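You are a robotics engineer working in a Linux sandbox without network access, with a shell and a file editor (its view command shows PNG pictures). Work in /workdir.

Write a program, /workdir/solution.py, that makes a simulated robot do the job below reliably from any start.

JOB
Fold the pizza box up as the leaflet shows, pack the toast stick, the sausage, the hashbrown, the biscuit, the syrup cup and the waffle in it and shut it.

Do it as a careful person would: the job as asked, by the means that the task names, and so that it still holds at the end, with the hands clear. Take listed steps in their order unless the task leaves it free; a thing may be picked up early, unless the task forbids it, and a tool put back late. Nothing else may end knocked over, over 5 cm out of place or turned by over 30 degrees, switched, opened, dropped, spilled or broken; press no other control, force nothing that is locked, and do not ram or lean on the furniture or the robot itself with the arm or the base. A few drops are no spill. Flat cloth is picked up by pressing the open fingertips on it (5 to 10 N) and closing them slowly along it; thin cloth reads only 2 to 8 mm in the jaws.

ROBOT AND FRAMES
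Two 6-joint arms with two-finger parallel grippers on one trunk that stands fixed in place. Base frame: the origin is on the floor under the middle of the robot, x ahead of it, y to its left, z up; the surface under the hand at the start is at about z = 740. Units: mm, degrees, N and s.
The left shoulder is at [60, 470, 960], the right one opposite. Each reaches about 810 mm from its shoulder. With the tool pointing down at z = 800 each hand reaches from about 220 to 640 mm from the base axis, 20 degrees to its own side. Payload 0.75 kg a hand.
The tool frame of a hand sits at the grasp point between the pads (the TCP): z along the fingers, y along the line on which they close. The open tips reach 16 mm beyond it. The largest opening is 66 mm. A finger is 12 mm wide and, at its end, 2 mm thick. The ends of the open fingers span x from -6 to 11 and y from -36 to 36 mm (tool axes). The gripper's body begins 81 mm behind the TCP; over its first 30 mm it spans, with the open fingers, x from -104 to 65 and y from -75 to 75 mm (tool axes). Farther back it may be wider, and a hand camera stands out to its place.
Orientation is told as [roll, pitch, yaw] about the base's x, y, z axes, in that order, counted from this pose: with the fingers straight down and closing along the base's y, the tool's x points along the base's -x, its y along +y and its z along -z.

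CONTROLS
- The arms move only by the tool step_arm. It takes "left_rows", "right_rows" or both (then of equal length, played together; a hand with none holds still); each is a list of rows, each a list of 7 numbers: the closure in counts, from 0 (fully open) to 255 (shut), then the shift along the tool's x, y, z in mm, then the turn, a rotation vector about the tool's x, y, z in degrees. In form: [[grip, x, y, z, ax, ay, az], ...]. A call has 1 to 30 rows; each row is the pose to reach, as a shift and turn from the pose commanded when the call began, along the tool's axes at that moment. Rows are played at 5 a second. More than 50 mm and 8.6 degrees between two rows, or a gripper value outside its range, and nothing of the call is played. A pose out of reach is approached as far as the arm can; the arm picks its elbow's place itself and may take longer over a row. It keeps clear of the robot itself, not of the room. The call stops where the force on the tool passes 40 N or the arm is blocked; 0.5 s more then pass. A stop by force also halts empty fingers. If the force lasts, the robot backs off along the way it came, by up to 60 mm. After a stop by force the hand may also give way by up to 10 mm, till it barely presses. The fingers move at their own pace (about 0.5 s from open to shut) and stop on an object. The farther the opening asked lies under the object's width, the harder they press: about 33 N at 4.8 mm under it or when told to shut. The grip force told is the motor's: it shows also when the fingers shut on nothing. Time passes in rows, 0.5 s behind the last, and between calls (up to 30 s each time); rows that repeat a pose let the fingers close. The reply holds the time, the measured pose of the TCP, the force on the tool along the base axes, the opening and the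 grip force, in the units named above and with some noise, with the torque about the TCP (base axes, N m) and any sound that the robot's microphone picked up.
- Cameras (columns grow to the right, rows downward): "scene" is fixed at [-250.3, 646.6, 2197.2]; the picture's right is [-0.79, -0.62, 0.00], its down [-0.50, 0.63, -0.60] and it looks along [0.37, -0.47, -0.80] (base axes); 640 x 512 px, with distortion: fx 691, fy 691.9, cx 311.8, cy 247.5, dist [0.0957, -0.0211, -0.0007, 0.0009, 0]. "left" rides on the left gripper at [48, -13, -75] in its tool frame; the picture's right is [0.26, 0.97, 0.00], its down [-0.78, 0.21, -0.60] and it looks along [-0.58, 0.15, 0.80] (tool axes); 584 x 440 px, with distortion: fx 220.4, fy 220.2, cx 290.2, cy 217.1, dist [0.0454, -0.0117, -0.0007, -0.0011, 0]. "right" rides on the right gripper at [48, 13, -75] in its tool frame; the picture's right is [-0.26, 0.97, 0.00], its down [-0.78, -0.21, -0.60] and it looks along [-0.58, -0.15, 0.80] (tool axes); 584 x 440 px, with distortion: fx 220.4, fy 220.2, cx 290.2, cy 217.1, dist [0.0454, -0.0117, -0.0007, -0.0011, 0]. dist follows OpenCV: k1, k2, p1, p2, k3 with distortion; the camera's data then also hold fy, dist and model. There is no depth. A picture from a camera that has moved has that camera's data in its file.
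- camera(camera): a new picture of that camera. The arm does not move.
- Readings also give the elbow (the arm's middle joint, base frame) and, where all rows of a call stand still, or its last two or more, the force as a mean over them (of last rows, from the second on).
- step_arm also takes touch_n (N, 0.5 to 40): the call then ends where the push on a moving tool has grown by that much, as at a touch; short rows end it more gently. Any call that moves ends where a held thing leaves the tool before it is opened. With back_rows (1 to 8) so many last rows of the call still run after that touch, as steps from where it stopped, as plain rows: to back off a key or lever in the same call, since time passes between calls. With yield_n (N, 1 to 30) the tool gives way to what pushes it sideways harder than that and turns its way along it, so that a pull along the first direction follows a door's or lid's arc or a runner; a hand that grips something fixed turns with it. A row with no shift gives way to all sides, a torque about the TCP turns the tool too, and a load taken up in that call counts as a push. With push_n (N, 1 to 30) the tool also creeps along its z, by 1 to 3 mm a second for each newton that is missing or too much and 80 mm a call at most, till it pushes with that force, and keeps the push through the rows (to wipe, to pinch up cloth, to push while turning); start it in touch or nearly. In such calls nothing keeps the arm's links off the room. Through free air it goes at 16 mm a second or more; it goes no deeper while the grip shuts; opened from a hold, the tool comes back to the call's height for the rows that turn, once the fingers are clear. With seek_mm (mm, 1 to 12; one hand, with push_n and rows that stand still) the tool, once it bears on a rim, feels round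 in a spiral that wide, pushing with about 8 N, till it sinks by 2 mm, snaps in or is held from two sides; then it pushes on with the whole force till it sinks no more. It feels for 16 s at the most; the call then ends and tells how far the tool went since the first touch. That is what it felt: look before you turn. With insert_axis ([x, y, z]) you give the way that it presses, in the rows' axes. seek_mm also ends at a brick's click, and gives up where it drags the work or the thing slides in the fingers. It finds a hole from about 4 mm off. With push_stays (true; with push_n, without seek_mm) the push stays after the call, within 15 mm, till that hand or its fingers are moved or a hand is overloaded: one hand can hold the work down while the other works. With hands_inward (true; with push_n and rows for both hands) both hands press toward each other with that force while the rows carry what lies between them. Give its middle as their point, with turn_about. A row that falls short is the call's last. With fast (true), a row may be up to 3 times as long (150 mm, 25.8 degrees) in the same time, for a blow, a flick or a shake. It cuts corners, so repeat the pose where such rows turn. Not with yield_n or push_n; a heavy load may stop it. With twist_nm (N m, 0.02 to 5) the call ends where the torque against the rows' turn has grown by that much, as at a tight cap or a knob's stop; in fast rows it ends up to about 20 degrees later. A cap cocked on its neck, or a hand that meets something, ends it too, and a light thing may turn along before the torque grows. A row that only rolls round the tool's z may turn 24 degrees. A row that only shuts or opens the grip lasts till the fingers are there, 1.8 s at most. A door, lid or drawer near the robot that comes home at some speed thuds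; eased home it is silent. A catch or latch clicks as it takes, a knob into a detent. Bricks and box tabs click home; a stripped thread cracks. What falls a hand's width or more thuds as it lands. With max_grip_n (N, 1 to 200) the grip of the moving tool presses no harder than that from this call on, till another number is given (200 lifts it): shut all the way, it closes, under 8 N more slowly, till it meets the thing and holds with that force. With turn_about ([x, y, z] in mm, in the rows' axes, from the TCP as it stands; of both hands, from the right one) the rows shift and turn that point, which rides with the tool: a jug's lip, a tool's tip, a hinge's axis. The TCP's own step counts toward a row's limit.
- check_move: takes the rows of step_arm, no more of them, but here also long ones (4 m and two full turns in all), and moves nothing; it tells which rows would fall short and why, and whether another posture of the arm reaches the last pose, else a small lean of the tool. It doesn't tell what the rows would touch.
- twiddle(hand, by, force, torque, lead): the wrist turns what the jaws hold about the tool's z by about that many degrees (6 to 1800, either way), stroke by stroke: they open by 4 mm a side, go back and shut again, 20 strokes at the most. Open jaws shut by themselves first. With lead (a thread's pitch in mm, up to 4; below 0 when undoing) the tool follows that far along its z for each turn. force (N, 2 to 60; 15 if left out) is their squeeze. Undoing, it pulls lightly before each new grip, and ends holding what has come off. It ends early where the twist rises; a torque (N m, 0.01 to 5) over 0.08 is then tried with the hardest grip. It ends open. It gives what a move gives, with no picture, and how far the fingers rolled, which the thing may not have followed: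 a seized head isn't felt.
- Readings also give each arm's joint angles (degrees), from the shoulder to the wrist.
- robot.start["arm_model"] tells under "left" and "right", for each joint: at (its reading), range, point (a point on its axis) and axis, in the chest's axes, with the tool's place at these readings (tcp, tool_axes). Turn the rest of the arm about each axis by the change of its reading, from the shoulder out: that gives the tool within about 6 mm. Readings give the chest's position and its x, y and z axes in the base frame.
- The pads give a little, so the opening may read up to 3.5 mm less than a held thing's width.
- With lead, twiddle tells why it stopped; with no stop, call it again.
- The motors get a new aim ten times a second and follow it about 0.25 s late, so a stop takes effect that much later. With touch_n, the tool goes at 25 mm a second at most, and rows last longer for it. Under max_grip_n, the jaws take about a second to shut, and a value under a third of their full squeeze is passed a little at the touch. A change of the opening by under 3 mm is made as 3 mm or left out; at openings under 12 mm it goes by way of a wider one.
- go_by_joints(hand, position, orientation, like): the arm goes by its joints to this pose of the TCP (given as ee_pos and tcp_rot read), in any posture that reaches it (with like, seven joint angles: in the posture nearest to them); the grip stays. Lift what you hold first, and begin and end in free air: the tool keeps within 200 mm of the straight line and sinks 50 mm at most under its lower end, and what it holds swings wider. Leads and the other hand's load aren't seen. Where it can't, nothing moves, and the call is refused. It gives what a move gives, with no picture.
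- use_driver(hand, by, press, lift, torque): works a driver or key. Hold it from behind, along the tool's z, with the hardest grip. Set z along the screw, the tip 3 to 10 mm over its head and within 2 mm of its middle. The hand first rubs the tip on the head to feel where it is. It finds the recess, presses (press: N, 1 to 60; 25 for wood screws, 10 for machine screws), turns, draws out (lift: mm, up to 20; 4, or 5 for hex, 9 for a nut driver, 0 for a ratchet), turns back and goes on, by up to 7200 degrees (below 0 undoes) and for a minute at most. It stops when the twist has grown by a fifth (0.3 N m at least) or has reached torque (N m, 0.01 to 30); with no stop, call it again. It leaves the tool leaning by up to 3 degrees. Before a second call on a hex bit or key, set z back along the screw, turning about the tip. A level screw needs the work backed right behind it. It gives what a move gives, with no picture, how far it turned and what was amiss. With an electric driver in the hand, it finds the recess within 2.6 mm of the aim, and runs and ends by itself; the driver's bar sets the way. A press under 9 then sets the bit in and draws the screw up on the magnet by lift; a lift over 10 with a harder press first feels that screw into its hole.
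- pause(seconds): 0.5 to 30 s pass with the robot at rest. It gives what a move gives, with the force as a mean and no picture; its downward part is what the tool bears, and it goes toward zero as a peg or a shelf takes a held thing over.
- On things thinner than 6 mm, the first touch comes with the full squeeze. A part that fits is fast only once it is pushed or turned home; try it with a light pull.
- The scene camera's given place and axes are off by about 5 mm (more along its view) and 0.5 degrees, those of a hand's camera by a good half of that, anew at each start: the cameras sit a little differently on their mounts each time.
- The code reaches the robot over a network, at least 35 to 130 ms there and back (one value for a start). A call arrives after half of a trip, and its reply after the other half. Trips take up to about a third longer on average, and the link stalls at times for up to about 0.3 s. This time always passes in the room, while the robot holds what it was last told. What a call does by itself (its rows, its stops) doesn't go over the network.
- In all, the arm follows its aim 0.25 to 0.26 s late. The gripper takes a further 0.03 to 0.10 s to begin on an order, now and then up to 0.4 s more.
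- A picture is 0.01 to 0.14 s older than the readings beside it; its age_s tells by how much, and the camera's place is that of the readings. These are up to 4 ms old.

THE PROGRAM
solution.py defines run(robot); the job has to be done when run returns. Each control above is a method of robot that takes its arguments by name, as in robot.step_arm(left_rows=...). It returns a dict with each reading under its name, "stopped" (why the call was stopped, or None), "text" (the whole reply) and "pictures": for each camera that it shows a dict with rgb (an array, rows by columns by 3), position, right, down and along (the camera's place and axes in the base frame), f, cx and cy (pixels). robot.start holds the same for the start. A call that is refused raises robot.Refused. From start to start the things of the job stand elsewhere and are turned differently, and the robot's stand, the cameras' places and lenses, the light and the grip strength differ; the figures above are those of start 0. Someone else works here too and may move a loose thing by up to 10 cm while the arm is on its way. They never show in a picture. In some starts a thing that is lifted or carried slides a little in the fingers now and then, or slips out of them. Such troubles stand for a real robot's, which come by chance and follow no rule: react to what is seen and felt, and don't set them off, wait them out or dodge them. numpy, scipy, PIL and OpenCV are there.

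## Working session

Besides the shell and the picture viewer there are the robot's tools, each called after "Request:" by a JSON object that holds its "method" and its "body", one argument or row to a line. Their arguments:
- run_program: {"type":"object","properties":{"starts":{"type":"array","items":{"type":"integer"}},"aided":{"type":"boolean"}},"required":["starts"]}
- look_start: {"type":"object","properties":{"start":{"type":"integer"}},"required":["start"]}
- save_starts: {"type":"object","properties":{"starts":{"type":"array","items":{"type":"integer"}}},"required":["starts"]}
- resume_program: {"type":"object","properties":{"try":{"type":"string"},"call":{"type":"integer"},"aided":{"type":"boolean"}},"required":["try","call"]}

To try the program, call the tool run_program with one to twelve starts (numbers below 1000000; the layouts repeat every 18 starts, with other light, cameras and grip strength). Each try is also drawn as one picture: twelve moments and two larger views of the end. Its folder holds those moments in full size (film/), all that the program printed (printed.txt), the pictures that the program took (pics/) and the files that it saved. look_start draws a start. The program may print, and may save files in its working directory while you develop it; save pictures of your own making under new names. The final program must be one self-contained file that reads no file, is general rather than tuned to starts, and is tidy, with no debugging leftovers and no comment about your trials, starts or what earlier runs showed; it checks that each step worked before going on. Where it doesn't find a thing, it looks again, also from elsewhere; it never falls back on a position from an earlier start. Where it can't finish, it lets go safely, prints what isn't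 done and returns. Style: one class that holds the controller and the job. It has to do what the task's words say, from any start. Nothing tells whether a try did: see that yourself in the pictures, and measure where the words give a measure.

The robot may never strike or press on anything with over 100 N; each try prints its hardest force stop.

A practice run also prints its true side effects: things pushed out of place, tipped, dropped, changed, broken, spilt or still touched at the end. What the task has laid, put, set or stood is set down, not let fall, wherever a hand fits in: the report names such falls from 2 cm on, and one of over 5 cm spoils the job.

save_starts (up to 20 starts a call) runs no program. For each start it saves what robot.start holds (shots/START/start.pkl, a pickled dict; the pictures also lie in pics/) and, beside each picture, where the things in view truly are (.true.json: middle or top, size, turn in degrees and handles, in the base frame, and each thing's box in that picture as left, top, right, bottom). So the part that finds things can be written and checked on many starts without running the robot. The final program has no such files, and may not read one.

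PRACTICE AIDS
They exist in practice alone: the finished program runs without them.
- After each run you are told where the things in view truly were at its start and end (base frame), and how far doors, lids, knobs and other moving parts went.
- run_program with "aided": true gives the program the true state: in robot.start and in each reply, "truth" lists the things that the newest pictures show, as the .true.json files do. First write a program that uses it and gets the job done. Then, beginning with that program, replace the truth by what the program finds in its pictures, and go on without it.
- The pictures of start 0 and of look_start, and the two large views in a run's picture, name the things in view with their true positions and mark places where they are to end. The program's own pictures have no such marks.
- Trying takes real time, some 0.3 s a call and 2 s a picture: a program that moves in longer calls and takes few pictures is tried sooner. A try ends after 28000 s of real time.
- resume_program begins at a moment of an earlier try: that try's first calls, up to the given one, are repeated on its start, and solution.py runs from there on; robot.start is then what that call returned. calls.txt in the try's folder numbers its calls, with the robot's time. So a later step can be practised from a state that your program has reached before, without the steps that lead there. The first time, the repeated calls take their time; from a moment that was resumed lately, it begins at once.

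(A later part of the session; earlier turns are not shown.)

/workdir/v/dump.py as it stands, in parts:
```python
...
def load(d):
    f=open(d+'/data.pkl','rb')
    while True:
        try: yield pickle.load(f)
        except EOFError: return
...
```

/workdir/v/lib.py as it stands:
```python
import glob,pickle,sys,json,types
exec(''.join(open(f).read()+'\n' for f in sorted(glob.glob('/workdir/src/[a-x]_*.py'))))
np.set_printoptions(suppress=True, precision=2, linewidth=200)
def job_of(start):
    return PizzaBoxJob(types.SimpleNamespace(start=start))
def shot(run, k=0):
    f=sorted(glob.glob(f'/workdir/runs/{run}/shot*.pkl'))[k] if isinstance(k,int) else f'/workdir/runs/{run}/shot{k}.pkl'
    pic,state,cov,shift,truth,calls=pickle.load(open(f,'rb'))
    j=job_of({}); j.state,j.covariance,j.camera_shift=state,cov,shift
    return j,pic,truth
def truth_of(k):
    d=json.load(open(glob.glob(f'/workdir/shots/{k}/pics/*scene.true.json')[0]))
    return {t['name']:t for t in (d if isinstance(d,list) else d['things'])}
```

```bash
cd /workdir && cat src/d_fold.py src/z_dev.py exp/common.py exp/e13.py
```

```text
    # ------------------------------------------------------------------ folding

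    def opening(self, hand="right"):
        return self.reading[hand + "_width"]

    def fingertips(self, hand, sense):
        """Where the pinning fingertip and the working one are."""
        tip, tool = self.pose(hand)
        half = tool[:, 1] * sense * self.opening(hand) / 2
        return tip - half, tip + half

    @staticmethod
    def spanning(pinning, working, down, sense):
        """The pose and opening with the fingertips at two points and the fingers about along `down`."""
        across = unit(working - pinning)
        along = unit(down - across * (down @ across))
        return ((pinning + working) / 2, np.array([np.cross(across * sense, along), across * sense, along]).T,
                np.linalg.norm(working - pinning))

    def crease(self, name, along):
        """A crease that lies on the table, with the hand's easiest way of standing astride it."""
        parent, (x, y), axis, _ = PANELS[name]
        y -= 3.4 * (name == "inner")
        origin, out = self.at(*vec(x, y, 0) + np.abs(axis) * along), self.way(*np.cross(Z, axis))
        tilts = (0, 10, -10, 18, -18) if self.angle(name) > FLAT else (0,)
        aside = np.cross(Z, out) * 19 * (name in ("inner", "flap"))  # centres the gripper's body between the walls
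        options = [Crease(origin + aside * sense, out, sense, tilt, lean)
                   for sense in (1, -1) for tilt in tilts for lean in (STEEPEST, 36, 24)]
        return min(options, key=lambda crease: abs(crease.tilt) / 3 - 4 * crease.lean + self.strain(
            "right", [self.astride(crease, 5, CARD, lean, 50) for lean in np.linspace(-5, crease.lean, 7)]))

    @staticmethod
    def astride(crease, inset, height, lean, width):
        """The pose with one fingertip that far inside a crease and that high, the other outside it."""
        lean = turn(np.cross(crease.out, Z) * lean)
        across, along = lean @ crease.out, lean @ turn(crease.out * crease.tilt) @ -Z
        side = np.cross(across * crease.sense, along)
        lift = TIP_THICKNESS * max(across[2], 0) + TIP_WIDTH / 2 * abs(side[2])
        return (crease.origin - crease.out * inset + Z * (height + lift) + across * width / 2,
                np.array([side, across * crease.sense, along]).T, width)

    def inset(self, crease):
        """How far inside the crease the pinning fingertip is."""
        return (crease.origin - self.fingertips("right", crease.sense)[0]) @ crease.out

    def pin(self, crease, inset):
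        """Feels for the table with one fingertip and pins the card with the other; returns the lean at
        which the first just clears the table."""
        low = OPEN * np.sin(np.radians(5))
        self.press("right", self.astride(crease, inset, low, -5, OPEN), 12)
        table = self.fingertips("right", crease.sense)[1][2]
        self.bear("right", [self.astride(crease, inset, CARD, lean, OPEN) for lean in (-2.6, 0)], -Z * PIN)
        card = self.fingertips("right", crease.sense)[0][2]
        self.tell(f"table {table - TABLE:.2f} card {card - table:.2f}")
        return np.degrees((table + 0.6 - card) / (OPEN - 4))

    def pinned(self, crease, inset, steps, push=PIN, pull=0.0, tighter=0.0, speed=7.0):
        """With one fingertip pressed on the card, goes through these leans and openings. A pull inward
        takes the squeeze off that fingertip, so that it doesn't slide."""
        self.bear("right", [(*self.astride(crease, inset, CARD, lean, width)[:2], width - tighter)
                            for lean, width in steps], -Z * push - crease.out * pull, speed)

    def follow(self, crease, inset):
        """The crease where it lies now that the card has gone along with the pinning fingertip."""
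        shift = (self.fingertips("right", crease.sense)[0] + crease.out * inset - crease.origin) * [1, 1, 0]
        self.state[BOX][:2] += (crease.out * (shift @ crease.out))[:2]
        self.force["right"][:2] = self.load["right"][:2]
        return crease._replace(origin=crease.origin + shift)

    def pinch(self, crease, inset, lean, span, length):
        """Shuts the jaws from that span on; tells whether they stop at the panel's edge. A steep
        panel doesn't stop them: it rises along the outer finger."""
        while span > inset + 0.35 * length:
            self.pinned(crease, inset, [(lean, span - 5 * (lean > 20))] * 2, PIN + 2, pull=2, tighter=10, speed=60)
            self.tell(f"pinch {span:.1f} inset {self.inset(crease):.1f}")
            if self.opening() > span - 8:
                return True
            span = self.opening() - 1
        return False

    def roll(self, crease, inset, leans, length):
        """The outer fingertip, which holds the panel's edge, lifts it as the hand rolls over the pinning one."""
        held = self.opening()
        angle = np.arccos(min((held - inset) / length, 1))
        ahead = angle + np.arcsin(inset / length * np.sin(np.radians(leans)))
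        spans = held + length * (np.cos(ahead) - np.cos(angle)) - inset * (1 - np.cos(np.radians(leans)))
        self.pinned(crease, inset, zip(leans, spans), PIN + 2, pull=2, tighter=10, speed=60)
        self.peek(f"rolled {leans[-1]:.0f} {spans[-1]:.1f} inset {self.inset(crease):.1f}")

    def raise_panel(self, name, crease, length):
        """Takes a low panel's edge with one fingertip and rolls it up; one that gets steep is shut farther."""
        angle = self.angle(name)
        inset, level = min(OPEN - 4 - length * np.cos(np.radians(angle)), 16), -1.5
        self.move("right", self.astride(crease, inset, 12, level if angle > FLAT else -5, OPEN), speed=15)
        self.settle("right")
        if angle > FLAT:
            self.press("right", self.astride(crease, inset, CARD, level, OPEN), PIN)
        else:
            level = self.pin(crease, inset)
        inset = self.inset(crease)
        self.disturb(name, min(angle + 24, 60))
        self.squeeze = 8.5
        lean, steep = level, True
        if self.pinch(crease, inset, level, inset + length * np.cos(np.radians(angle)), length):
            held, lean = self.opening(), crease.lean
            start = [level + 1, level + 3]
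            if angle <= FLAT:  # the fingertip holds best at the very foot of the edge
                self.pinned(crease, inset, [(level - 0.7, held), (level - 1.2, held)], tighter=3, pull=2, speed=60)
                self.tell("seated %.2f" % np.subtract(*self.fingertips("right", crease.sense))[2])
                start = np.linspace(level - 0.8, 1, 6)
            self.roll(crease, inset, np.r_[start, np.linspace(3.5, lean, 12)], length)
            steep = angle > 15 and not self.pinch(crease, inset, lean, self.opening() - 1, length)
        if steep and angle > 15:
            self.squeeze = 12.0
            self.pinned(crease, inset, [(max(lean, 20), inset + 6), (crease.lean, 0.67 * inset + 2)], 12,
                        tighter=6, speed=4)
            self.peek("leant")
            self.pinned(crease, inset, [(crease.lean * 0.65, inset + 12), (0, inset + 32)], 8, speed=7)
        else:
            self.pinned(crease, inset, [(max(lean - 5, level), (self.opening() + OPEN) / 2),
                                        (max(lean - 12, level), OPEN), (level, OPEN)], 11, speed=60)
        return self.follow(crease, inset)

    @staticmethod
    def reaching(inset, angle):
        """The lean and opening that put the outer fingertip on a panel that stands at that angle."""
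        a, radius = np.radians(angle), 0.7 * inset
        out = inset + TIP_THICKNESS + radius * np.cos(a) + CARD / 2 * np.sin(a)
        up = radius * np.sin(a) - CARD / 2 * (1 + np.cos(a))
        return np.degrees(np.arctan2(up, out)), np.hypot(out, up) - TIP_THICKNESS

    def flatten(self, name, crease, length, last):
        """Pins the card as far inside a raised panel as the jaws span, and holds the panel bent over to an angle."""
        inset = min(length + 4, OPEN - length * np.cos(np.radians(self.angle(name))) - 6)
        self.move("right", self.astride(crease, inset, 60, -1, OPEN), self.astride(crease, inset, 8, -1, OPEN), speed=15)
        self.settle("right")
        self.press("right", self.astride(crease, inset, CARD, -1, OPEN), PIN)
        inset = self.inset(crease)
        self.disturb(name, lasting(last, HOLD))
        sweep = [self.reaching(inset, angle) for angle in np.linspace(85, last, 7)]
        self.squeeze = 15.0
        self.pinned(crease, inset, sweep, PIN + 3, speed=6)
        self.peek(f"swept {last:.0f} inset {inset:.1f} {self.inset(crease):.1f}")
        self.call("pause", seconds=HOLD)
        self.pinned(crease, inset, sweep[-2::-1] + [(0, OPEN)], 8, speed=6)
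        return self.follow(crease, inset)

    def stand_up(self, name, along):
        """Raises a flat panel and bends it over so far that it springs back to about upright."""
        length, wanted, least, last = STANDING[name.split()[-1]]
        for count in range(9):
            inset = 18 + 32 * (self.state[FOLD[name]] > 45)
            self.travel("right", *self.astride(self.crease(name, along), inset, 62, 0, OPEN),
                        height=TABLE + (62 if count else 110))
            self.look()
            angle, crease = self.angle(name), self.crease(name, along)
            self.log("crease", name, along, crease.sense, crease.tilt, crease.lean, round(angle))
            if angle >= least:
                return
            if angle < 45:
                crease = self.raise_panel(name, crease, length)
            else:
                last = min(last + (wanted - angle) / 0.65 * (angle > 72), 178)
                crease = self.flatten(name, crease, length, last)
            inset, width = self.inset(crease), self.width["right"]
            self.move("right", self.astride(crease, inset, 8, 0, width),
                      self.astride(crease, inset + (OPEN - width) / 2, 14, 0, OPEN), speed=15)
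        raise Failed(f"the {name} panel doesn't stand")

    def retreat(self, hand):
        """Stops pressing, lets go, turns the hand upright over its lower fingertip and lifts it clear."""
        self.squeeze = 200.0
        tip, tool = self.pose(hand)
        self.aim[hand], self.effort[hand], self.width[hand] = self.joints(hand), np.zeros(6), self.opening(hand)
        half = tool[:, 1] * np.copysign(0.5, tool[2, 1])
        lower, wide = tip - half * self.opening(hand) + Z * 4, np.clip(self.opening(hand) + 15, 30, OPEN)
        upright = turn(unit(np.cross(tool[:, 2], -Z)) * max(np.degrees(np.arccos(-tool[2, 2])) - 8, 0))
        if not self.reaches(hand, tip + Z * 95, upright @ tool, 2):
            upright = np.eye(3)
        self.move(hand, (tip + Z, tool), (tip + Z * 2.5, tool), (tip + Z * 4, tool), (lower + half * wide, tool, wide),
                  speed=4)
        tip = lower + upright @ half * wide
        self.move(hand, (tip, upright @ tool), (tip + Z * excess(TABLE + 95 - tip[2]), upright @ tool), speed=20)

    def attempt(self, step, *arguments, tries=6):
        """Does a step; where it goes wrong, lets go, finds the box anew and tries again."""
        for count in range(tries):
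            try:
                if count:
                    self.relocate()
                return step(*arguments)
            except Failed as trouble:
                self.log("RETRY", step.__name__, trouble)
                for hand in HANDS:
                    if self.pose(hand)[0][2] < TABLE + 65:
                        self.retreat(hand)
                if count == tries - 1:
                    raise

    def fold_all(self, fold, cost, ways):
        """Folds some panels, the easiest first; a way is a panel's name and where to work on it."""
        tried = dict.fromkeys(ways, 0)

        def fold_easiest():
            left = list(tried)
            way = left[self.make_room(*[lambda spot, way=way: cost(*way, spot) + 8 * tried[way] for way in left])]
            tried[way] += 1
            fold(*way)
            return way[0]

        while tried:
            done = self.attempt(fold_easiest)
            tried = {way: count for way, count in tried.items() if way[0] != done}
            self.mark(done.replace(" ", "_"))

    def ear_cost(self, name, corner, spot):
        return self.upright_cost(spot(corner[0] * 76, corner[1] * 66), 140)

    def fold_ear(self, name, corner):
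        """One fingertip pins the floor near the corner while the hand turns and shuts the ear against it."""
        s, e = corner

        def pose(heading, width, sense, height=0.0, slant=0.0):
            across = self.way(-s * np.sin(np.radians(heading)), e * np.cos(np.radians(heading)), 0.05)
            pinning = self.at(s * 76, e * 66, CARD + height)
            return self.spanning(pinning, pinning + unit(across) * width, self.way(-s * slant, 0, -1), sense)

        sweep = ((-27, 60), (-8, 53), (14, 35), (33, 18), (52, CARD + 2))
        sense = min((1, -1), key=lambda sense: self.strain(
            "right", [pose(heading, width, sense) for heading, width in ((-58, OPEN),) + sweep]))
        self.travel("right", *pose(-58, OPEN, sense, 62))
        self.look()
        self.move("right", pose(-58, OPEN, sense, 60))
        self.settle("right")
        self.move("right", pose(-58, OPEN, sense, 8), speed=14)
        self.tell("beside ear")
        self.press("right", pose(-58, OPEN, sense), 15)
        self.tell("pinned")
        self.disturb(name, 74)
        self.hook("ear")
        self.squeeze = 20.0
        self.bear("right", [pose(heading, width, sense) for heading, width in sweep[:3]], -Z * 15)
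        self.peek("ear half")
        self.bear("right", [pose(heading, width, sense) for heading, width in sweep[3:]], -Z * 15)
        self.peek("ear over")
        self.bear("right", [pose(45, 30, sense), pose(40, OPEN, sense)], -Z * 12, speed=9)
        self.peek("ear free")
        self.hook("ear end")
        self.move("right", pose(40, OPEN, sense, 10), pose(40, OPEN, sense, 70), speed=25)
        self.view((-s * 10, e * 55, 70), np.degrees(np.arctan2(e * 0.4, s)))
        self.look()
        if self.angle(name) < 55:
            raise Failed(f"the {name} isn't folded in")

import pickle, traceback, time
PEEK = True
np.set_printoptions(suppress=True, precision=1, linewidth=220)
NAMES = {"pizza box front wall": "front", "pizza box wall top": "top", "pizza box inner wall": "inner",
         "pizza box back wall": "back", "pizza box lid": "lid", "pizza box lid flap": "flap"}
for a_, b_ in (("left", "far"), ("right", "near")):
    NAMES.update({f"pizza box {a_} side": b_, f"pizza box {a_} front ear": b_ + " front ear",
                  f"pizza box {a_} back ear": b_ + " back ear", f"pizza box {a_} lid wing": b_ + " wing"})
SHORT = {n: "".join(w[0] for w in n.split()).upper() if " " in n else n for n in CREASES}


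def overlay(job, picture, path):
    im = picture["rgb"].copy()
    k = 2
    im = cv2.resize(im, None, fx=k, fy=k, interpolation=cv2.INTER_CUBIC)
    eye, axes = job.camera_pose(picture)
    pts = job.edge_points(job.state, EDGE_PLACE + Z * 1.5)
    ah = (pts - eye) @ axes
    ok = (np.hypot(ah[:, 0], ah[:, 1]) < 1.9 * ah[:, 2]) & ~job.hidden(eye, pts, job.state)
    for u in job.project(picture, pts)[ok]:
        if np.abs(u).max() < 2000:
            cv2.circle(im, tuple(np.round((u + .5) * k - .5).astype(int)), 1, (255, 0, 0), -1)
    cv2.imwrite(path, im[..., ::-1])


class Dev(PizzaBoxJob):
    def __init__(self, robot, resume=None):
        super().__init__(robot)
        self.calls, self.truth, self.shots = 0, {}, 0
        if resume:
            marks = [pickle.load(open(path, "rb")) for path in resume]
            self.__dict__.update(min(marks, key=lambda m: abs(m["reading"]["time_s"] - robot.start.get("time_s", 0))
                                     + np.abs(vec(*m["reading"]["right_ee_pos"]) - robot.start.get("right_ee_pos", 0)).sum()))
            self.reading = robot.start if "left_ee_pos" in robot.start else self.reading
        self.robot = robot
        self.take_truth(robot.start)
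        self.logfile = open("log.txt", "w", buffering=1)

    def take_truth(self, reply):
        for t in reply.get("truth", []):
            self.truth[t["name"]] = dict(t, call=self.calls)

    def log(self, *a):
        print(f"[{self.calls} {self.reading['time_s']:.0f}s]", *a, file=self.logfile)

    def call(self, control, **arguments):
        reply = super().call(control, **arguments)
        self.calls += 1
        self.take_truth(reply)
        if control == "step_arm":
            self.datafile = getattr(self, "datafile", None) or open("data.pkl", "wb")
            pickle.dump(({k: v for k, v in reply.items() if k.startswith(("left", "right", "time"))}, arguments, dict(self.command),
                         dict(self.aim), dict(self.force), dict(self.trend), self.state[:12].copy()), self.datafile); self.datafile.flush()
        extra = [l for l in reply["text"].split("\n") if not l.startswith(("left", "right", "chest", "time", "taken", "stops so far"))]
        if extra:
            self.log("NOTE", extra)
        return reply

    def shoot(self, name):
        picture = super().shoot(name)
        self.shots += 1
        self.last_picture = picture
        pickle.dump((picture, self.state.copy(), self.covariance.copy(), self.camera_shift, dict(self.truth), self.calls),
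                    open(f"shot{self.calls:04d}.pkl", "wb"))
        return picture

    def mark(self, name):
        d = {k: v for k, v in self.__dict__.items() if k not in ("robot", "logfile", "datafile", "send", "hook", "last_picture", "outside_")}
        pickle.dump(d, open(f"mark_{name}.pkl", "wb"))
        self.log("MARK", name, "call", self.calls)

    def hook(self, *a):
        pass

    def angles(self):
        return {NAMES[n]: t["now"] for n, t in self.truth.items() if n in NAMES and t["call"] == self.calls}

    def true_box(self):
        t = self.truth["pizza box"]
        return vec(*t["centre"][:2], wrap(t["yaw"] - 180))

    def tell(self, label, hand="right"):
        p, r = self.pose(hand)
        t = self.truth.get("pizza box")
        self.log(label, "tip", self.local(p), "err", self.local(p) - self.local(forward(hand, self.aim[hand])[0]),
                 "w", self.reading[hand + "_width"], "gf", self.reading[hand + "_gripper_force"],
                 "F", vec(*self.reading[hand + "_contact_force"]) @ turn(Z * self.state[BOX][2]),
                 "box", t and (*map(int, t["centre"]), int(wrap(t["yaw"] - 180)), t["tilt"]),
                 " ".join(f"{SHORT[n]}={a:.0f}" for n, a in self.angles().items() if abs(a) > 0.7))

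    def peek(self, label, camera="right"):
        if PEEK and not self.angles():
            self.snap(camera, label.replace(" ", "_"))
        self.tell(label)

    def sync(self, camera="scene"):
        """dev: take box pose and folds from the truth"""
        if camera: self.shoot(camera)
        a = self.angles()
        for n, v in a.items():
            self.state[FOLD[n]] = v
        s = self.state.copy(); s[BOX] = self.true_box()
        self.state[BOX] = s[BOX] + vec(0, -3, -0.6)
        self.log("sync", self.state[BOX], {SHORT[n]: round(v) for n, v in a.items() if abs(v) > 1})

    def observe(self, picture, *a, **k):
        if getattr(self, "cheat", False):
            for n, t in self.truth.items():
                if n in NAMES:
                    i = FOLD[NAMES[n]]
                    self.state[i] = t["now"]; self.covariance[i, :] = self.covariance[:, i] = 0; self.covariance[i, i] = 0.5
        return super().observe(picture, *a, **k)

    def seen(self, picture, fit):
        keep, self.state = self.state, fit.state
        overlay(self, picture, f"ov_{self.calls:04d}_look.png")
        sd = np.sqrt(np.diag(fit.covariance))
        self.log("look", picture["name"], f"{fit.right}/{fit.wrong}", "d", self.state[BOX] - self.true_box() if self.truth else self.state[BOX],
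                 " ".join(f"{SHORT[n]}={self.state[FOLD[n]]:.0f}~{sd[FOLD[n]]:.0f}/{self.angles().get(n, np.nan):.0f}" for n in CREASES
                          if sd[FOLD[n]] > 5 or np.sqrt(self.covariance[FOLD[n], FOLD[n]]) > 5 or abs(self.angles().get(n, self.state[FOLD[n]]) - self.state[FOLD[n]]) > 3))
        self.state = keep

    def snap(self, camera, name=None):
        picture = self.shoot(camera)
        keep = self.state.copy()
        for n, a in self.angles().items():
            self.state[FOLD[n]] = a
        overlay(self, picture, f"ov_{self.calls:04d}_{name or camera}.png")
        self.state = keep
        return picture


def run(robot):
    job = Dev(robot, RESUME)
    try:
        experiment(job)
    except Exception:
        job.log(traceback.format_exc())
        print(traceback.format_exc()[-120:])
    job.mark("end")


def slow(j, every=1):
    """dev: log every few rows"""
    def send(batch, send=j.send):
        n = send(batch[:every])
        h = next(iter(batch[0]))
        p, r = j.pose(h); w = j.reading[h + "_width"]; t = j.truth["pizza box"]
        j.log("   row", j.local(p - r[:, 1] * w / 2), j.local(p + r[:, 1] * w / 2), "w", w, "cmd %.1f" % batch[n - 1][h][2], "gf", j.reading[h + "_gripper_force"],
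              "F", vec(*j.reading[h + "_contact_force"]) @ turn(Z * j.state[BOX][2]), t["centre"], t["tilt"],
              " ".join(f"{SHORT[n]}={a:.0f}" for n, a in j.angles().items() if abs(a) > 0.7))
        return n
    j.send = send
def experiment(j):
    j.get_ready()
    j.fold_sides()
    def hook(name):
        if name == "ear" and not hasattr(j, "slowed"):
            j.slowed = True; slow(j, 2)
        if name == "ear end": j.__dict__.pop("send", None)
    j.hook = hook
    j.fold_ears()
    j.bend_inner_wall()
    j.fold_wings()
```

```bash
cd /workdir && cat lg2.sh; grep -n "front\b" runs/057_start12/log.txt | head -3; awk '/front [-0-9]/,/latched/' runs/057_start12/log.txt | cut -c1-230 | sed -e 's/far=[0-9]* //; s/near=[0-9]* //' | tail -50; cat shots/12/pics/*scene*.true.json | python3 -c "
import json,sys
d=json.load(sys.stdin)
for t in (d if isinstance(d,list) else d.get('things',d)): print(t)" | cut -c1-400
```

```text
#!/bin/bash
# lg2.sh rundir from [to] [drop-pattern] [width]
grep -v '^ ' /workdir/runs/$1/log.txt | awk -F'[[ ]' -v a=${2:-0} -v b=${3:-9999} '$2>=a && $2<=b' | sed -E "s/ +/ /g; s/\[ /[/g; s/ \]/]/g; s/, 74[12],/,/; s/, 0\)/)/; s/the commanded pose.*//; s/^\[([0-9]+) [0-9]+s\]/\1/; s/, /,/g; s/ box / /; s/ (${4:-NBE|FBE|FW|NW|flap})=[0-9]+//g; s/ tip \[[^]]*\]//" | cut -c1-${5:-170}
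grep -A40 Traceback /workdir/runs/$1/log.txt | grep -E 'line|Error|Failed' | tail -5 | cut -c1-150
23:[535 1166s] front 1 8 30 28.76826578018271
28:[554 1198s] feel 156.0 [58.6  1.6] tip [  0.6 132.4  21. ] err [ 0.6  4.  -0.8] w 66.0 gf 0.0 F [-1.9  3.1  1.2] box (362, -143, 741, -1, 0) NFE=77 inner=44 top=24 front=1 FFE=77 NBE=72 FBE=74
29:[555 1200s] lift [57.5  7.3] tip [  0.4 131.4  26.9] err [ 0.4 -0.8  0.2] w 66.0 gf 0.1 F [ 1.8  1.3 -2.5] box (362, -143, 741, -1, 0) NFE=77 inner=44 top=24 front=7 FFE=77 NBE=72 FBE=74
[535 1166s] front 1 8 30 28.76826578018271
[537 1170s] look left 101/0 d [-4.3 -2.8 -0.7] 
[551 1194s] feel 165.0 [64.1  1.9] tip [  0.9 137.9  21.4] err [ 0.9  0.6 -0.4] w 66.0 gf 0.0 F [ 2.  -0.6 -0.5] box (362, -143, 741, -1, 0) NFE=77 inner=44 top=24 FFE=77 NBE=72 FBE=74
[552 1196s] feel 162.0 [61.2  2. ] tip [ -1.2 134.9  21.3] err [-1.2  0.6 -0.4] w 66.0 gf 0.1 F [-1.1  0.8 -0.1] box (362, -143, 741, -1, 0) NFE=77 inner=44 top=24 FFE=77 NBE=72 FBE=74
[553 1197s] feel 159.0 [59.1  1.6] tip [  0.  132.9  21. ] err [ 0.1  1.5 -0.8] w 66.0 gf 0.0 F [-0.4  1.7  0.9] box (362, -143, 741, -1, 0) NFE=77 inner=44 top=24 FFE=77 NBE=72 FBE=74
[554 1198s] feel 156.0 [58.6  1.6] tip [  0.6 132.4  21. ] err [ 0.6  4.  -0.8] w 66.0 gf 0.0 F [-1.9  3.1  1.2] box (362, -143, 741, -1, 0) NFE=77 inner=44 top=24 front=1 FFE=77 NBE=72 FBE=74
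[555 1200s] lift [57.5  7.3] tip [  0.4 131.4  26.9] err [ 0.4 -0.8  0.2] w 66.0 gf 0.1 F [ 1.8  1.3 -2.5] box (362, -143, 741, -1, 0) NFE=77 inner=44 top=24 front=7 FFE=77 NBE=72 FBE=74
[556 1202s] lift [56.  13.8] tip [ -0.9 129.8  33.3] err [-1.   0.7 -4.2] w 66.0 gf 0.1 F [ 2.2  3.  -3. ] box (362, -143, 741, -1, 0) NFE=77 inner=44 top=24 front=14 FFE=77 NBE=72 FBE=74
[557 1204s] lift [49.8 25.7] tip [ -0.9 123.9  45.6] err [-0.8  1.2 -5.8] w 66.0 gf 0.0 F [ 2.   3.8 -1.6] box (362, -143, 741, -1, 0) NFE=77 inner=44 top=25 front=28 FFE=77 NBE=72 FBE=74
[558 1206s] lift [37.8 34.6] tip [ -4.8 112.3  54.9] err [-4.9  0.1 -7.4] w 66.0 gf 0.0 F [ 0.   2.3 -3.5] box (362, -143, 741, -1, 0) NFE=78 inner=44 top=25 front=44 FFE=79 NBE=72 FBE=74
[561 1212s] feel 165.0 [64.3  1.7] tip [  0.4 138.1  21.1] err [ 0.4  0.8 -0.6] w 66.0 gf 0.1 F [-0.7  0.7 -1. ] box (362, -143, 741, -1, 0) NFE=78 inner=44 top=25 front=19 FFE=79 NBE=72 FBE=74
[562 1213s] feel 162.0 [61.1  1.7] tip [ -0.8 134.9  21.1] err [-0.8  0.6 -0.6] w 66.0 gf 0.0 F [-0.   0.4  0.1] box (362, -143, 741, -1, 0) NFE=78 inner=44 top=25 front=19 FFE=79 NBE=72 FBE=74
[563 1214s] feel 159.0 [57.9  2. ] tip [ -0.8 131.6  21.3] err [-0.8  0.3 -0.4] w 66.0 gf 0.1 F [-0.4 -0.3  0.1] box (362, -143, 741, -1, 0) NFE=78 inner=44 top=25 front=19 FFE=79 NBE=72 FBE=74
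[564 1216s] feel 156.0 [55.8  1.7] tip [ -0.8 129.5  21. ] err [-0.7  1.2 -0.7] w 66.0 gf 0.0 F [ 0.3  0.5 -0.1] box (362, -143, 741, -1, 0) NFE=78 inner=44 top=25 front=19 FFE=79 NBE=72 FBE=74
[565 1217s] feel 153.0 [53.6  1.8] tip [ -0.5 127.3  21.2] err [-0.5  2.  -0.6] w 66.0 gf 0.0 F [-0.4  0.6  1.1] box (362, -143, 741, -1, 0) NFE=78 inner=44 top=25 front=19 FFE=79 NBE=72 FBE=74
[566 1218s] feel 150.0 [49.6  1.7] tip [  0.1 123.4  21.1] err [ 0.1  1.  -0.6] w 66.0 gf 0.2 F [-0.4 -0.4 -0.3] box (362, -143, 741, -1, 0) NFE=78 inner=44 top=25 front=19 FFE=79 NBE=72 FBE=74
[567 1220s] go [149.  15.  33.  66.] [149.7  12.6] tip [  0.5 122.1  30.6] err [ 0.5  1.  -2.5] w 66.0 gf 0.0 F [ 0.8 -0.5 -0.1] box (362, -143, 741, -1, 0) NFE=78 inner=44 top=25 front=19 FFE=79 NBE=72 FBE=74
[568 1221s] go [142.  25.  34.  66.] [143.8  22.3] tip [  0.3 116.4  40.6] err [ 0.3  1.5 -2.8] w 66.0 gf 0.0 F [ 0.9  0.  -1.6] box (362, -143, 741, -1, 0) NFE=78 inner=44 top=25 front=31 FFE=79 NBE=72 FBE=74
[569 1223s] go [134.  34.  35.  66.] [136.7  32.1] tip [  0.8 109.6  51. ] err [ 0.8  2.5 -2.1] w 66.0 gf 0.1 F [ 1.5  1.  -2.6] box (362, -143, 741, -1, 0) NFE=78 inner=44 top=25 front=44 FFE=79 NBE=72 FBE=74
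[570 1225s] go [124.  41.  37.  66.] [126.7  39.1] tip [  1.1 100.3  58.8] err [ 1.1  2.1 -2.4] w 66.0 gf 0.0 F [ 0.4  0.9 -3. ] box (362, -143, 741, -1, 0) NFE=81 inner=44 top=25 front=57 FFE=82 NBE=72 FBE=74
[571 1227s] go [116.  45.  39.  66.] [116.2  46.5] tip [ 1.2 90.5 67.1] err [1.2 0.5 1.2] w 66.0 gf 0.1 F [ 1.4  1.8 -3.6] box (362, -143, 741, -1, 0) NFE=85 inner=44 top=25 front=74 FFE=86 NBE=72 FBE=74
[572 1228s] go [108.  47.  40.  66.] [107.4  49.9] tip [ 0.9 82.4 71.4] err [ 1.  -0.5  3.5] w 66.0 gf 0.1 F [-0.5  3.9 -1.5] box (362, -143, 741, -1, 0) NFE=88 inner=44 top=25 front=85 FFE=88 NBE=72 FBE=74
[573 1230s] go [103.  46.  42.  66.] [102.3  50.3] tip [ 1.2 77.8 72.4] err [ 1.2 -0.6  4.1] w 66.0 gf 0.0 F [-1.9  5.5  2.1] box (362, -144, 741, -1, 0) NFE=96 inner=44 top=24 front=92 FFE=97 NBE=72 FBE=74
[574 1231s] go [103.  46.  42.  66.] [102.3  50.4] tip [ 0.8 77.9 72.5] err [ 0.8 -0.5  4.1] w 66.0 gf 0.0 F [-0.6  5.6  0.3] box (362, -144, 741, -1, 0) NFE=95 inner=44 top=24 front=91 FFE=96 NBE=72 FBE=74
[574 1231s] up tip [  1.2 -61.7   4.3] err [ 1.3 -0.4 -0.2] w 57.7 gf 0.3 F [ 0.4 -1.2 19.5] box (362, -144, 741, -1, 0) NFE=95 inner=44 top=24 front=91 FFE=96 NBE=72 FBE=74
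[575 1233s] dragged tip [-2.3 75.7 63.1] err [-2.3 -2.7 -5.3] w 66.0 gf 0.0 F [ 1.   0.8 -2.4] box (368, -124, 741, -1, 0) NFE=87 inner=44 top=24 front=79 FFE=87 NBE=72 FBE=74
[576 1234s] go [103.  46.  46.  66.] [100.1  43.3] tip [-7.  77.  66.8] err [-6.6 -2.8 -2.9] w 66.0 gf 0.0 F [-3.6  8.6 -0.2] box (369, -124, 741, -2, 0) NFE=107 inner=44 top=24 front=93 FFE=110 NBE=72 FBE=74
[577 1236s] go [103  46  46  46] [101.9  43.1] tip [-0.3 85.9 59.6] err [-0.3 -0.9 -3. ] w 45.9 gf 0.9 F [ 1.1  1.4 -0.4] box (369, -124, 741, -2, 0) NFE=94 inner=44 top=24 front=91 FFE=94 NBE=72 FBE=74
[578 1238s] go [103.  44.  29.  38.] [102.5  44.8] tip [ 0.7 85.4 54.1] err [ 0.7 -0.4  0.9] w 38.8 gf 0.3 F [-1.   3.5  1.3] box (369, -123, 741, -2, 0) NFE=94 inner=64 top=25 front=91 FFE=94 NBE=72 FBE=74
[579 1239s] go [103.  42.  22.  38.] [102.2  46.1] tip [ 1.3 84.3 53.4] err [ 1.3 -0.9  4.2] w 38.8 gf 0.4 F [-3.1  5.3  3.3] box (369, -123, 741, -2, 0) NFE=94 inner=67 top=26 front=91 FFE=95 NBE=72 FBE=74
[580 1240s] go [103.  39.  16.  38.] [101.7  46.3] tip [ 1.8 82.8 51.8] err [ 1.9 -2.   7.2] w 39.4 gf 2.3 F [-1.4  5.4  7.8] box (369, -123, 741, -2, 0) NFE=94 inner=75 top=24 front=91 FFE=94 NBE=72 FBE=74
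[581 1242s] go [103.  36.  11.  37.] [101.7  46.2] tip [ 1.9 83.1 49.8] err [ 1.9 -1.6 10.3] w 37.8 gf 2.8 F [-5.1  7.9  8.9] box (369, -123, 741, -2, 0) NFE=93 inner=82 top=24 front=91 FFE=93 NBE=72 FBE=74
[582 1243s] go [103.  32.   7.  35.] [101.8  46. ] tip [ 1.9 83.4 48.2] err [ 2.  -2.2 14.2] w 36.9 gf 4.5 F [-8.  13.3 11.4] box (369, -123, 741, -2, 0) NFE=93 inner=85 top=26 front=91 FFE=93 NBE=72 FBE=74
[583 1245s] go [103.  28.   4.  32.] [101.4  45.5] tip [ 2.4 83.6 46.7] err [ 2.4 -3.6 18.1] w 35.6 gf 9.4 F [-5.  10.8 16.1] box (369, -123, 741, -2, 0) NFE=93 inner=88 top=27 front=91 FFE=93 NBE=72 FBE=74
[584 1246s] go [103.  23.   2.  28.] [101.3  43.7] tip [ 2.5 84.4 44.5] err [ 2.5 -4.7 21. ] w 33.8 gf 12.0 F [-8.1 14.3 18.2] box (369, -123, 741, -2, 0) NFE=92 inner=93 top=28 front=91 FFE=92 NBE=72 FBE=74
[585 1248s] go [103.  20.  -1.  22.] [101.8  42.2] tip [ 2.5 85.7 42.2] err [ 2.6 -6.  22.8] w 32.2 gf 12.1 F [-3.7  7.9 19.5] box (369, -123, 741, -2, 0) NFE=92 inner=97 top=30 front=91 FFE=92 NBE=72 FBE=74
[586 1249s] go [103.  16.  -3.  16.] [101.9  39.5] tip [ 2.8 86.8 39.1] err [ 2.7 -7.9 23.5] w 30.1 gf 12.8 F [-3.8  5.  19.1] box (369, -123, 741, -2, 0) NFE=92 inner=102 top=32 front=91 FFE=92 NBE=72 FBE=74
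[587 1250s] go [103.  13.   0.  10.] [101.8  35.4] tip [ 3.  88.3 35.8] err [ 3.  -9.7 23.2] w 27.0 gf 12.4 F [-2.5  5.4 14.5] box (369, -123, 741, -2, 0) NFE=92 inner=106 top=35 front=90 FFE=92 NBE=72 FBE=74
[587 1250s] clamped tip [  1.2 -61.7   3.9] err [ 7.6 -8.1 -0.6] w 57.4 gf 0.1 F [  1.2 -10.8  23.4] box (369, -123, 741, -2, 0) NFE=92 inner=106 top=35 front=90 FFE=92 NBE=72 FBE=74
[588 1252s] hard tip [  1.2 -61.7   3.9] err [ 7.6 -8.1 -0.6] w 57.4 gf 0.0 F [ 2.1 -9.6 22.4] box (369, -123, 741, -2, 0) NFE=91 inner=113 top=42 front=90 FFE=91 NBE=72 FBE=74
[588 1252s] hard tip [ 3.4 92.3 34.4] err [ 3.4 -5.7 21.8] w 18.9 gf 20.8 F [-6.7 10.2 16.2] box (369, -123, 741, -2, 0) NFE=91 inner=113 top=42 front=90 FFE=91 NBE=72 FBE=74
[590 1256s] down tip [  0.6 -60.7   4.2] err [ 7.  -7.1 -0.3] w 57.4 gf 0.1 F [ 2.4 -9.4 20.2] box (369, -122, 741, -2, 0) NFE=90 inner=121 top=58 front=90 FFE=90 NBE=72 FBE=74
[590 1256s] down tip [ 2.4 99.1  5.1] err [ 2.4  0.6 -2.9] w 8.7 gf 10.2 F [ 2.2 -1.3  7.5] box (369, -122, 741, -2, 0) NFE=90 inner=121 top=58 front=90 FFE=90 NBE=72 FBE=74
[592 1259s] hard2 tip [ -0.1 -59.6   4.3] err [ 6.4 -6.  -0.2] w 57.4 gf 0.0 F [ 2.2 -7.3 19.2] box (368, -121, 741, -1, 0) NFE=90 inner=120 top=60 front=90 FFE=90 NBE=72 FBE=74
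[592 1259s] hard2 tip [  0.9 100.2   4.9] err [ 0.9  1.7 -7.1] w 8.4 gf 23.2 F [ 3.  -3.3 -1.9] box (368, -121, 741, -1, 0) NFE=90 inner=120 top=60 front=90 FFE=90 NBE=72 FBE=74
[593 1261s] loose tip [ -2.6 -56.4   4.2] err [ 3.8 -2.8 -0.3] w 57.4 gf 0.0 F [ 2.3 -6.3 17.5] box (365, -118, 741, -1, 0) NFE=90 inner=109 top=45 front=89 FFE=90 NBE=72 FBE=74
[594 1264s] left off tip [ -5.4 -53.1   4.2] err [ 1.1  0.5 -0.3] w 57.4 gf 0.1 F [ 0.1 -4.8 18.9] box (362, -114, 741, -1, 0) NFE=82 inner=70 top=31 front=51 FFE=84 NBE=72 FBE=74
[595 1266s] right off tip [  1.  -62.8  83.4] err [ 1.  -0.8 -1.1] w 54.9 gf 0.1 F [ 0.6  0.3 -0.9] box (358, -115, 741, -1, 0) NFE=81 inner=70 top=31 front=51 FFE=84 NBE=72 FBE=74
[598 1270s] look right 175/0 d [-3.8 -2.6  0. ] 
[598 1270s] latched tip [ 20.9 -90.2 210. ] err [ 1.1 -2.7 -0. ] w 63.9 gf 0.0 F [-2.3 -0.9 -1.1] box (358, -115, 741, -1, 0) NFE=81 inner=70 top=31 front=51 FFE=84 FBE=74 far=86
{'name': 'pizza box', 'centre': [543.0, -251.0, 741.0], 'size': [193.0, 203.0, 3.0], 'yaw': -175.0, 'tilt': 0, 'foot_top_z': [740.0, 743.0], 'box': [295, 235, 420, 356]}
{'name': 'toast stick', 'centre': [453.0, 91.0, 762.0], 'size': [99.0, 27.0, 20.0], 'yaw': -35.0, 'tilt': 0, 'foot_top_z': [752.0, 772.0], 'box': [160, 248, 209, 284]}
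{'name': 'pizza box inside', 'top': [543.0, -253.0, 743.0], 'size': [166.0, 166.0], 'yaw': -175.0}
{'name': 'sausage', 'centre': [481.0, 145.0, 762.0], 'size': [85.0, 20.0, 20.0], 'yaw': -40.0, 'tilt': 0, 'foot_top_z': [752.0, 772.0], 'box': [146, 231, 187, 256]}
{'name': 'hashbrown', 'centre': [501.0, 230.0, 760.0], 'size': [80.0, 48.0, 17.0], 'yaw': 51.0, 'tilt': 0, 'foot_top_z': [752.0, 769.0], 'box': [119, 201, 152, 240]}
{'name': 'biscuit', 'centre': [573.0, 176.0, 764.0], 'size': [51.0, 51.0, 24.0], 'yaw': -37.0, 'tilt': 0, 'foot_top_z': [752.0, 776.0], 'box': [161, 186, 187, 211]}
{'name': 'syrup cup', 'centre': [558.0, 306.0, 763.0], 'size': [46.0, 46.0, 22.0], 'yaw': -37.0, 'tilt': 0, 'foot_top_z': [752.0, 774.0], 'box': [101, 169, 125, 192]}
{'name': 'waffle', 'centre': [625.0, 246.0, 760.0], 'size': [55.0, 55.0, 17.0], 'yaw': -34.0, 'tilt': 0, 'foot_top_z': [752.0, 769.0], 'box': [138, 148, 174, 184]}
{'name': 'pizza box right front ear', 'centre': [410.0, -134.0, 741.0], 'handles': [[413.0, -111.0, 741.0]], 'moves': 'turns', 'axis': [1.0, 0.08, 0.0], 'pivot': [412.0, -163.0, 741.0], 'now': -0.0, 'shut_open': [90.0, 0.0], 'box': [264, 315, 296, 347]}
{'name': 'serving board', 'centre': [522.0, 183.0, 746.0], 'size': [190.0, 300.0, 12.0], 'yaw': -37.0, 'tilt': 0, 'foot_top_z': [740.0, 752.0], 'box': [91, 144, 225, 305]}
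{'name': 'pizza box inner wall', 'centre': [528.0, -64.0, 741.0], 'handles': [[527.0, -46.0, 741.0]], 'moves': 'turns', 'axis': [1.0, 0.08, 0.0], 'pivot': [530.0, -90.0, 741.0], 'now': -0.0, 'shut_open': [90.0, 0.0], 'box': [244, 221, 298, 311]}
{'name': 'pizza box wall top', 'centre': [531.0, -94.0, 741.0], 'moves': 'turns', 'axis': [1.0, 0.08, 0.0], 'pivot': [531.0, -97.0, 741.0], 'now': -0.0, 'shut_open': [90.0, 0.0], 'box': [268, 228, 300, 312]}
{'name': 'pizza box front wall', 'centre': [533.0, -123.0, 741.0], 'moves': 'turns', 'axis': [1.0, 0.08, 0.0], 'pivot': [535.0, -150.0, 741.0], 'now': -0.0, 'shut_open': [90.0, 0.0], 'box': [269, 227, 325, 322]}
{'name': 'pizza box right side', 'centre': [420.0, -261.0, 741.0], 'moves': 'turns', 'axis': [-0.08, 1.0, 0.0], 'pivot': [447.0, -259.0, 741.0], 'now': 0.0, 'shut_open': [90.0, 0.0], 'box': [287, 323, 392, 382]}
{'name': 'pizza box left front ear', 'centre': [656.0, -114.0, 741.0], 'handles': [[643.0, -93.0, 741.0]], 'moves': 'turns', 'axis': [1.0, 0.08, 0.0], 'pivot': [659.0, -144.0, 741.0], 'now': -0.0, 'shut_open': [90.0, 0.0], 'box': [300, 208, 334, 234]}
{'name': 'pizza box right back ear', 'centre': [431.0, -388.0, 741.0], 'handles': [[437.0, -410.0, 741.0]], 'moves': 'turns', 'axis': [-1.0, -0.08, 0.0], 'pivot': [427.0, -359.0, 741.0], 'now': 0.0, 'shut_open': [90.0, 0.0], 'box': [384, 357, 421, 388]}
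```

```bash
cd /workdir && ls runs/057_start12 | head -100; cat v/film.py; cat v/ov.py
```

```text
calls.txt
data.pkl
film
film.png
log.txt
mark_end.pkl
mark_ready.pkl
ov_0487_look.png
ov_0495_look.png
ov_0501_look.png
ov_0507_look.png
ov_0513_look.png
ov_0523_look.png
ov_0535_look.png
ov_0537_look.png
ov_0596_scene.png
ov_0598_look.png
ov_0634_scene.png
pics
printed.txt
shot0484.pkl
shot0487.pkl
shot0495.pkl
shot0501.pkl
shot0507.pkl
shot0513.pkl
shot0523.pkl
shot0526.pkl
shot0528.pkl
shot0530.pkl
shot0532.pkl
shot0535.pkl
shot0537.pkl
shot0596.pkl
shot0598.pkl
shot0613.pkl
shot0634.pkl
solution.py
import sys,glob,cv2,numpy as np
# usage: film.py run-prefix  -> v/a.png from overlays or film frames; args: files substrings
d=sorted(glob.glob('/workdir/runs/'+(sys.argv[1] if sys.argv[1]!='.' else '')+'*'))[-1]
fs=[]
for k in sys.argv[2:]:
    fs+=sorted(glob.glob(f'{d}/*{k}*.png')+glob.glob(f'{d}/film/*{k}*.png')+glob.glob(f'{d}/pics/*{k}*.png'))
print(fs)
ims=[cv2.resize(cv2.imread(f),(720,545)) for f in fs]
while len(ims)%2 and len(ims)>1: ims.append(ims[0]*0)
cv2.imwrite('/workdir/v/a.png',np.vstack([np.hstack(ims[k:k+2]) for k in range(0,len(ims),2)]))
"""ov.py run shot... : pictures with the estimated (red) and the true-angle (green) outline"""
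exec(open('/workdir/v/lib.py').read())
exec(open('/workdir/src/z_dev.py').read().split('class Dev')[0])
ims=[]
for k in sys.argv[2:]:
    j,p,t=shot(sys.argv[1],k.zfill(4))
    if not j.camera_shift.get(p['name'],X).any(): j.camera_shift[p['name']]=vec(0,0,-1.7)
    overlay(j,p,'/tmp/o.png'); ims.append(cv2.resize(cv2.imread('/tmp/o.png'),(760,572),interpolation=cv2.INTER_AREA))
while len(ims)%2 and len(ims)>1: ims.append(ims[0]*0)
cv2.imwrite('/workdir/v/a.png',np.vstack([np.hstack(ims[k:k+2]) for k in range(0,len(ims),2)]))
```

```bash
cd /workdir && for r in 050_start12 050_start8 050_start2; do echo == $r; grep -E "top=|inner=" runs/$r/log.txt | grep -v " look " | awk '{l=$0; match(l,/inner=[0-9]+/); a=substr(l,RSTART,RLENGTH); match(l,/top=[0-9]+/); b=substr(l,RSTART,RLENGTH); match(l,/front=[-0-9]+/); c=substr(l,RSTART,RLENGTH); match(l,/ w [0-9.]+ gf [-0-9.]+/); w=substr(l,RSTART,RLENGTH); k=a b c; if (k!=p) print $1,$3,$4,$5,w,a,b,c; p=k}' | head -24; done
```

```text
== 050_start12
[248 rolled 46 53.1  w 53.3 gf 6.7 inner=33 top=19 
[260 pinch 62.7 inset  w 60.5 gf 7.3 inner=10 top=5 
[261 rolled 46 54.1  w 50.8 gf 5.0 inner=59 top=14 
[272 pinch 62.7 inset  w 54.2 gf 4.7 inner=33 top=8 
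[273 pinch 53.2 inset  w 45.0 gf 2.9 inner=42 top=12 
[274 pinch 44.0 inset  w 35.6 gf 3.5 inner=50 top=15 
[276 leant tip [-20.5  w 7.4 gf 2.2 inner=85 top=45 
== 050_start8
[154 row [-73.6 65.7   top=1 front=-1
[155 row [-72.8 66.3   top=2 front=-2
[156 row [-76.5 65.7   top=1 
[280 rolled 46 55.5  w 52.2 gf 5.0 inner=40 top=12 
[291 pinch 62.3 inset  w 60.3 gf 9.5 inner=15  
[292 rolled 46 54.3  w 45.9 gf 3.5 inner=57 top=6 
[303 pinch 55.7 inset  w 53.3 gf 9.8 inner=27  
[304 rolled 46 39.6  w 30.0 gf 1.9 inner=96 top=8 
[305 leant tip [-19.2  w 7.0 gf 6.0 inner=130 top=7 
== 050_start2
```

```bash
cd /workdir && ls shots/0/ shots/0/pics start0/pics; ls v | head -50; ls runs/057_start12/film
```

```text
shots/0/:
pics
start.pkl

shots/0/pics:
000_left.json
000_left.png
000_left.true.json
000_right.json
000_right.png
000_right.true.json
000_scene.json
000_scene.png
000_scene.true.json

start0/pics:
000_left.json
000_left.png
000_right.json
000_right.png
000_scene.json
000_scene.png
a.png
b.png
dump.py
film.py
geo.py
lay.py
lay2.py
lay3.py
lib.py
map.py
mock.py
mosaic.png
occ.py
ov.py
res.pkl
rows.py
scenes0.png
scenes1.png
scenes2.png
t1.py
t10.py
t11.py
t2.py
t3.py
t4.py
t5.py
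t6.py
t7.py
t8.py
t9.py
tops.py
tops2.py
tq.py
tq2.py
00_1033s.png
01_1089s.png
02_1089s.png
03_1149s.png
04_1210s.png
05_1210s.png
06_1266s.png
07_1266s.png
08_1313s.png
09_1366s.png
10_1366s.png
11_1366s.png
```

```bash
cd /workdir && awk '$1>="[570" && $1<="[596"' runs/057_start12/log.txt | grep -oE "^\[[0-9]+|(far|near|top|inner|front|NFE|FFE)=[0-9]+" | tr '\n' ' ' | sed 's/\[/\n/g' | tail -28; python3 v/film.py 057 06_1266 05_1210 >/dev/null; sed -n 1,30p v/lib.py
```

```text
571 NFE=85 inner=44 top=25 front=74 FFE=86 
572 NFE=88 inner=44 top=25 front=85 FFE=88 
573 NFE=96 inner=44 top=24 front=92 FFE=97 
574 NFE=95 inner=44 top=24 front=91 FFE=96 
574 NFE=95 inner=44 top=24 front=91 FFE=96 
575 NFE=87 inner=44 top=24 front=79 FFE=87 
576 NFE=107 inner=44 top=24 front=93 FFE=110 
577 NFE=94 inner=44 top=24 front=91 FFE=94 
578 NFE=94 inner=64 top=25 front=91 FFE=94 
579 NFE=94 inner=67 top=26 front=91 FFE=95 
580 NFE=94 inner=75 top=24 front=91 FFE=94 
581 NFE=93 inner=82 top=24 front=91 FFE=93 
582 NFE=93 inner=85 top=26 front=91 FFE=93 
583 NFE=93 inner=88 top=27 front=91 FFE=93 
584 NFE=92 inner=93 top=28 front=91 FFE=92 
585 NFE=92 inner=97 top=30 front=91 FFE=92 
586 NFE=92 inner=102 top=32 front=91 FFE=92 
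587 NFE=92 inner=106 top=35 front=90 FFE=92 
587 NFE=92 inner=106 top=35 front=90 FFE=92 
588 NFE=91 inner=113 top=42 front=90 FFE=91 
588 NFE=91 inner=113 top=42 front=90 FFE=91 
590 NFE=90 inner=121 top=58 front=90 FFE=90 
590 NFE=90 inner=121 top=58 front=90 FFE=90 
592 NFE=90 inner=120 top=60 front=90 FFE=90 
592 NFE=90 inner=120 top=60 front=90 FFE=90 
593 NFE=90 inner=109 top=45 front=89 FFE=90 
594 NFE=82 inner=70 top=31 front=51 FFE=84 
595 NFE=81 inner=70 top=31 front=51 FFE=84 import glob,pickle,sys,json,types
exec(''.join(open(f).read()+'\n' for f in sorted(glob.glob('/workdir/src/[a-x]_*.py'))))
np.set_printoptions(suppress=True, precision=2, linewidth=200)
def job_of(start):
    return PizzaBoxJob(types.SimpleNamespace(start=start))
def shot(run, k=0):
    f=sorted(glob.glob(f'/workdir/runs/{run}/shot*.pkl'))[k] if isinstance(k,int) else f'/workdir/runs/{run}/shot{k}.pkl'
    pic,state,cov,shift,truth,calls=pickle.load(open(f,'rb'))
    j=job_of({}); j.state,j.covariance,j.camera_shift=state,cov,shift
    return j,pic,truth
def truth_of(k):
    d=json.load(open(glob.glob(f'/workdir/shots/{k}/pics/*scene.true.json')[0]))
    return {t['name']:t for t in (d if isinstance(d,list) else d['things'])}
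```

```bash
cd /workdir && sed -n 1,80p runs/057_start12/log.txt | grep -E "^\[(5[2-9][0-9])" | cut -c1-260 | grep -E "ready|dragged|hard2|right off|sync" ; python3 - <<'E'
exec(open('/workdir/v/lib.py').read())
j,p,t=shot('057_start12','0598')
for n,v in t.items():
    if 'now' in v: print(n,v['now'],v['call'],v['pivot'],v['centre'])
E
```

```text
[523 1139s] ready tip [  9.4 -80.7 208.5] err [ 1.3 -0.4 -1.5] w 63.5 gf 0.1 F [ 1.3  1.2 -0.7] box (362, -143, 742, -1, 0) near=83 FFE=77 NBE=72 FW=102 FBE=74 far=86
[535 1166s] MARK ready call 535
[575 1233s] dragged tip [-2.3 75.7 63.1] err [-2.3 -2.7 -5.3] w 66.0 gf 0.0 F [ 1.   0.8 -2.4] box (368, -124, 741, -1, 0) NFE=87 inner=44 top=24 front=79 FFE=87 NBE=72 FBE=74
[592 1259s] hard2 tip [ -0.1 -59.6   4.3] err [ 6.4 -6.  -0.2] w 57.4 gf 0.0 F [ 2.2 -7.3 19.2] box (368, -121, 741, -1, 0) NFE=90 inner=120 top=60 front=90 FFE=90 NBE=72 FBE=74
[592 1259s] hard2 tip [  0.9 100.2   4.9] err [ 0.9  1.7 -7.1] w 8.4 gf 23.2 F [ 3.  -3.3 -1.9] box (368, -121, 741, -1, 0) NFE=90 inner=120 top=60 front=90 FFE=90 NBE=72 FBE=74
[595 1266s] right off tip [  1.  -62.8  83.4] err [ 1.  -0.8 -1.1] w 54.9 gf 0.1 F [ 0.6  0.3 -0.9] box (358, -115, 741, -1, 0) NFE=81 inner=70 top=31 front=51 FFE=84 NBE=72 FBE=74
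pizza box right front ear 81.4 598 [259.0, -16.0, 769.0] [288.0, -11.0, 771.0]
pizza box inner wall 69.8 598 [359.0, 21.0, 789.0] [359.0, -2.0, 802.0]
pizza box wall top 31.3 598 [359.0, 21.0, 782.0] [359.0, 21.0, 786.0]
pizza box front wall 50.6 598 [359.0, -13.0, 741.0] [359.0, 4.0, 762.0]
pizza box right side 82.8 598 [262.0, -114.0, 741.0] [258.0, -114.0, 768.0]
pizza box left front ear 83.7 598 [458.0, -17.0, 769.0] [428.0, -14.0, 770.0]
pizza box right back ear 71.8 596 [257.0, -212.0, 769.0] [285.0, -221.0, 771.0]
pizza box lid 0.1 523 [359.0, -297.0, 741.0] [357.0, -394.0, 741.0]
pizza box lid flap 96.5 524 [354.0, -490.0, 741.0] [355.0, -488.0, 763.0]
pizza box right lid wing 100.2 524 [265.0, -392.0, 741.0] [268.0, -396.0, 762.0]
pizza box left lid wing 101.5 523 [449.0, -396.0, 741.0] [444.0, -400.0, 762.0]
pizza box back wall -0.0 596 [357.0, -216.0, 741.0] [357.0, -243.0, 741.0]
pizza box left back ear 73.7 598 [456.0, -214.0, 769.0] [427.0, -222.0, 770.0]
pizza box left side 85.7 598 [455.0, -116.0, 741.0] [457.0, -116.0, 768.0]
```

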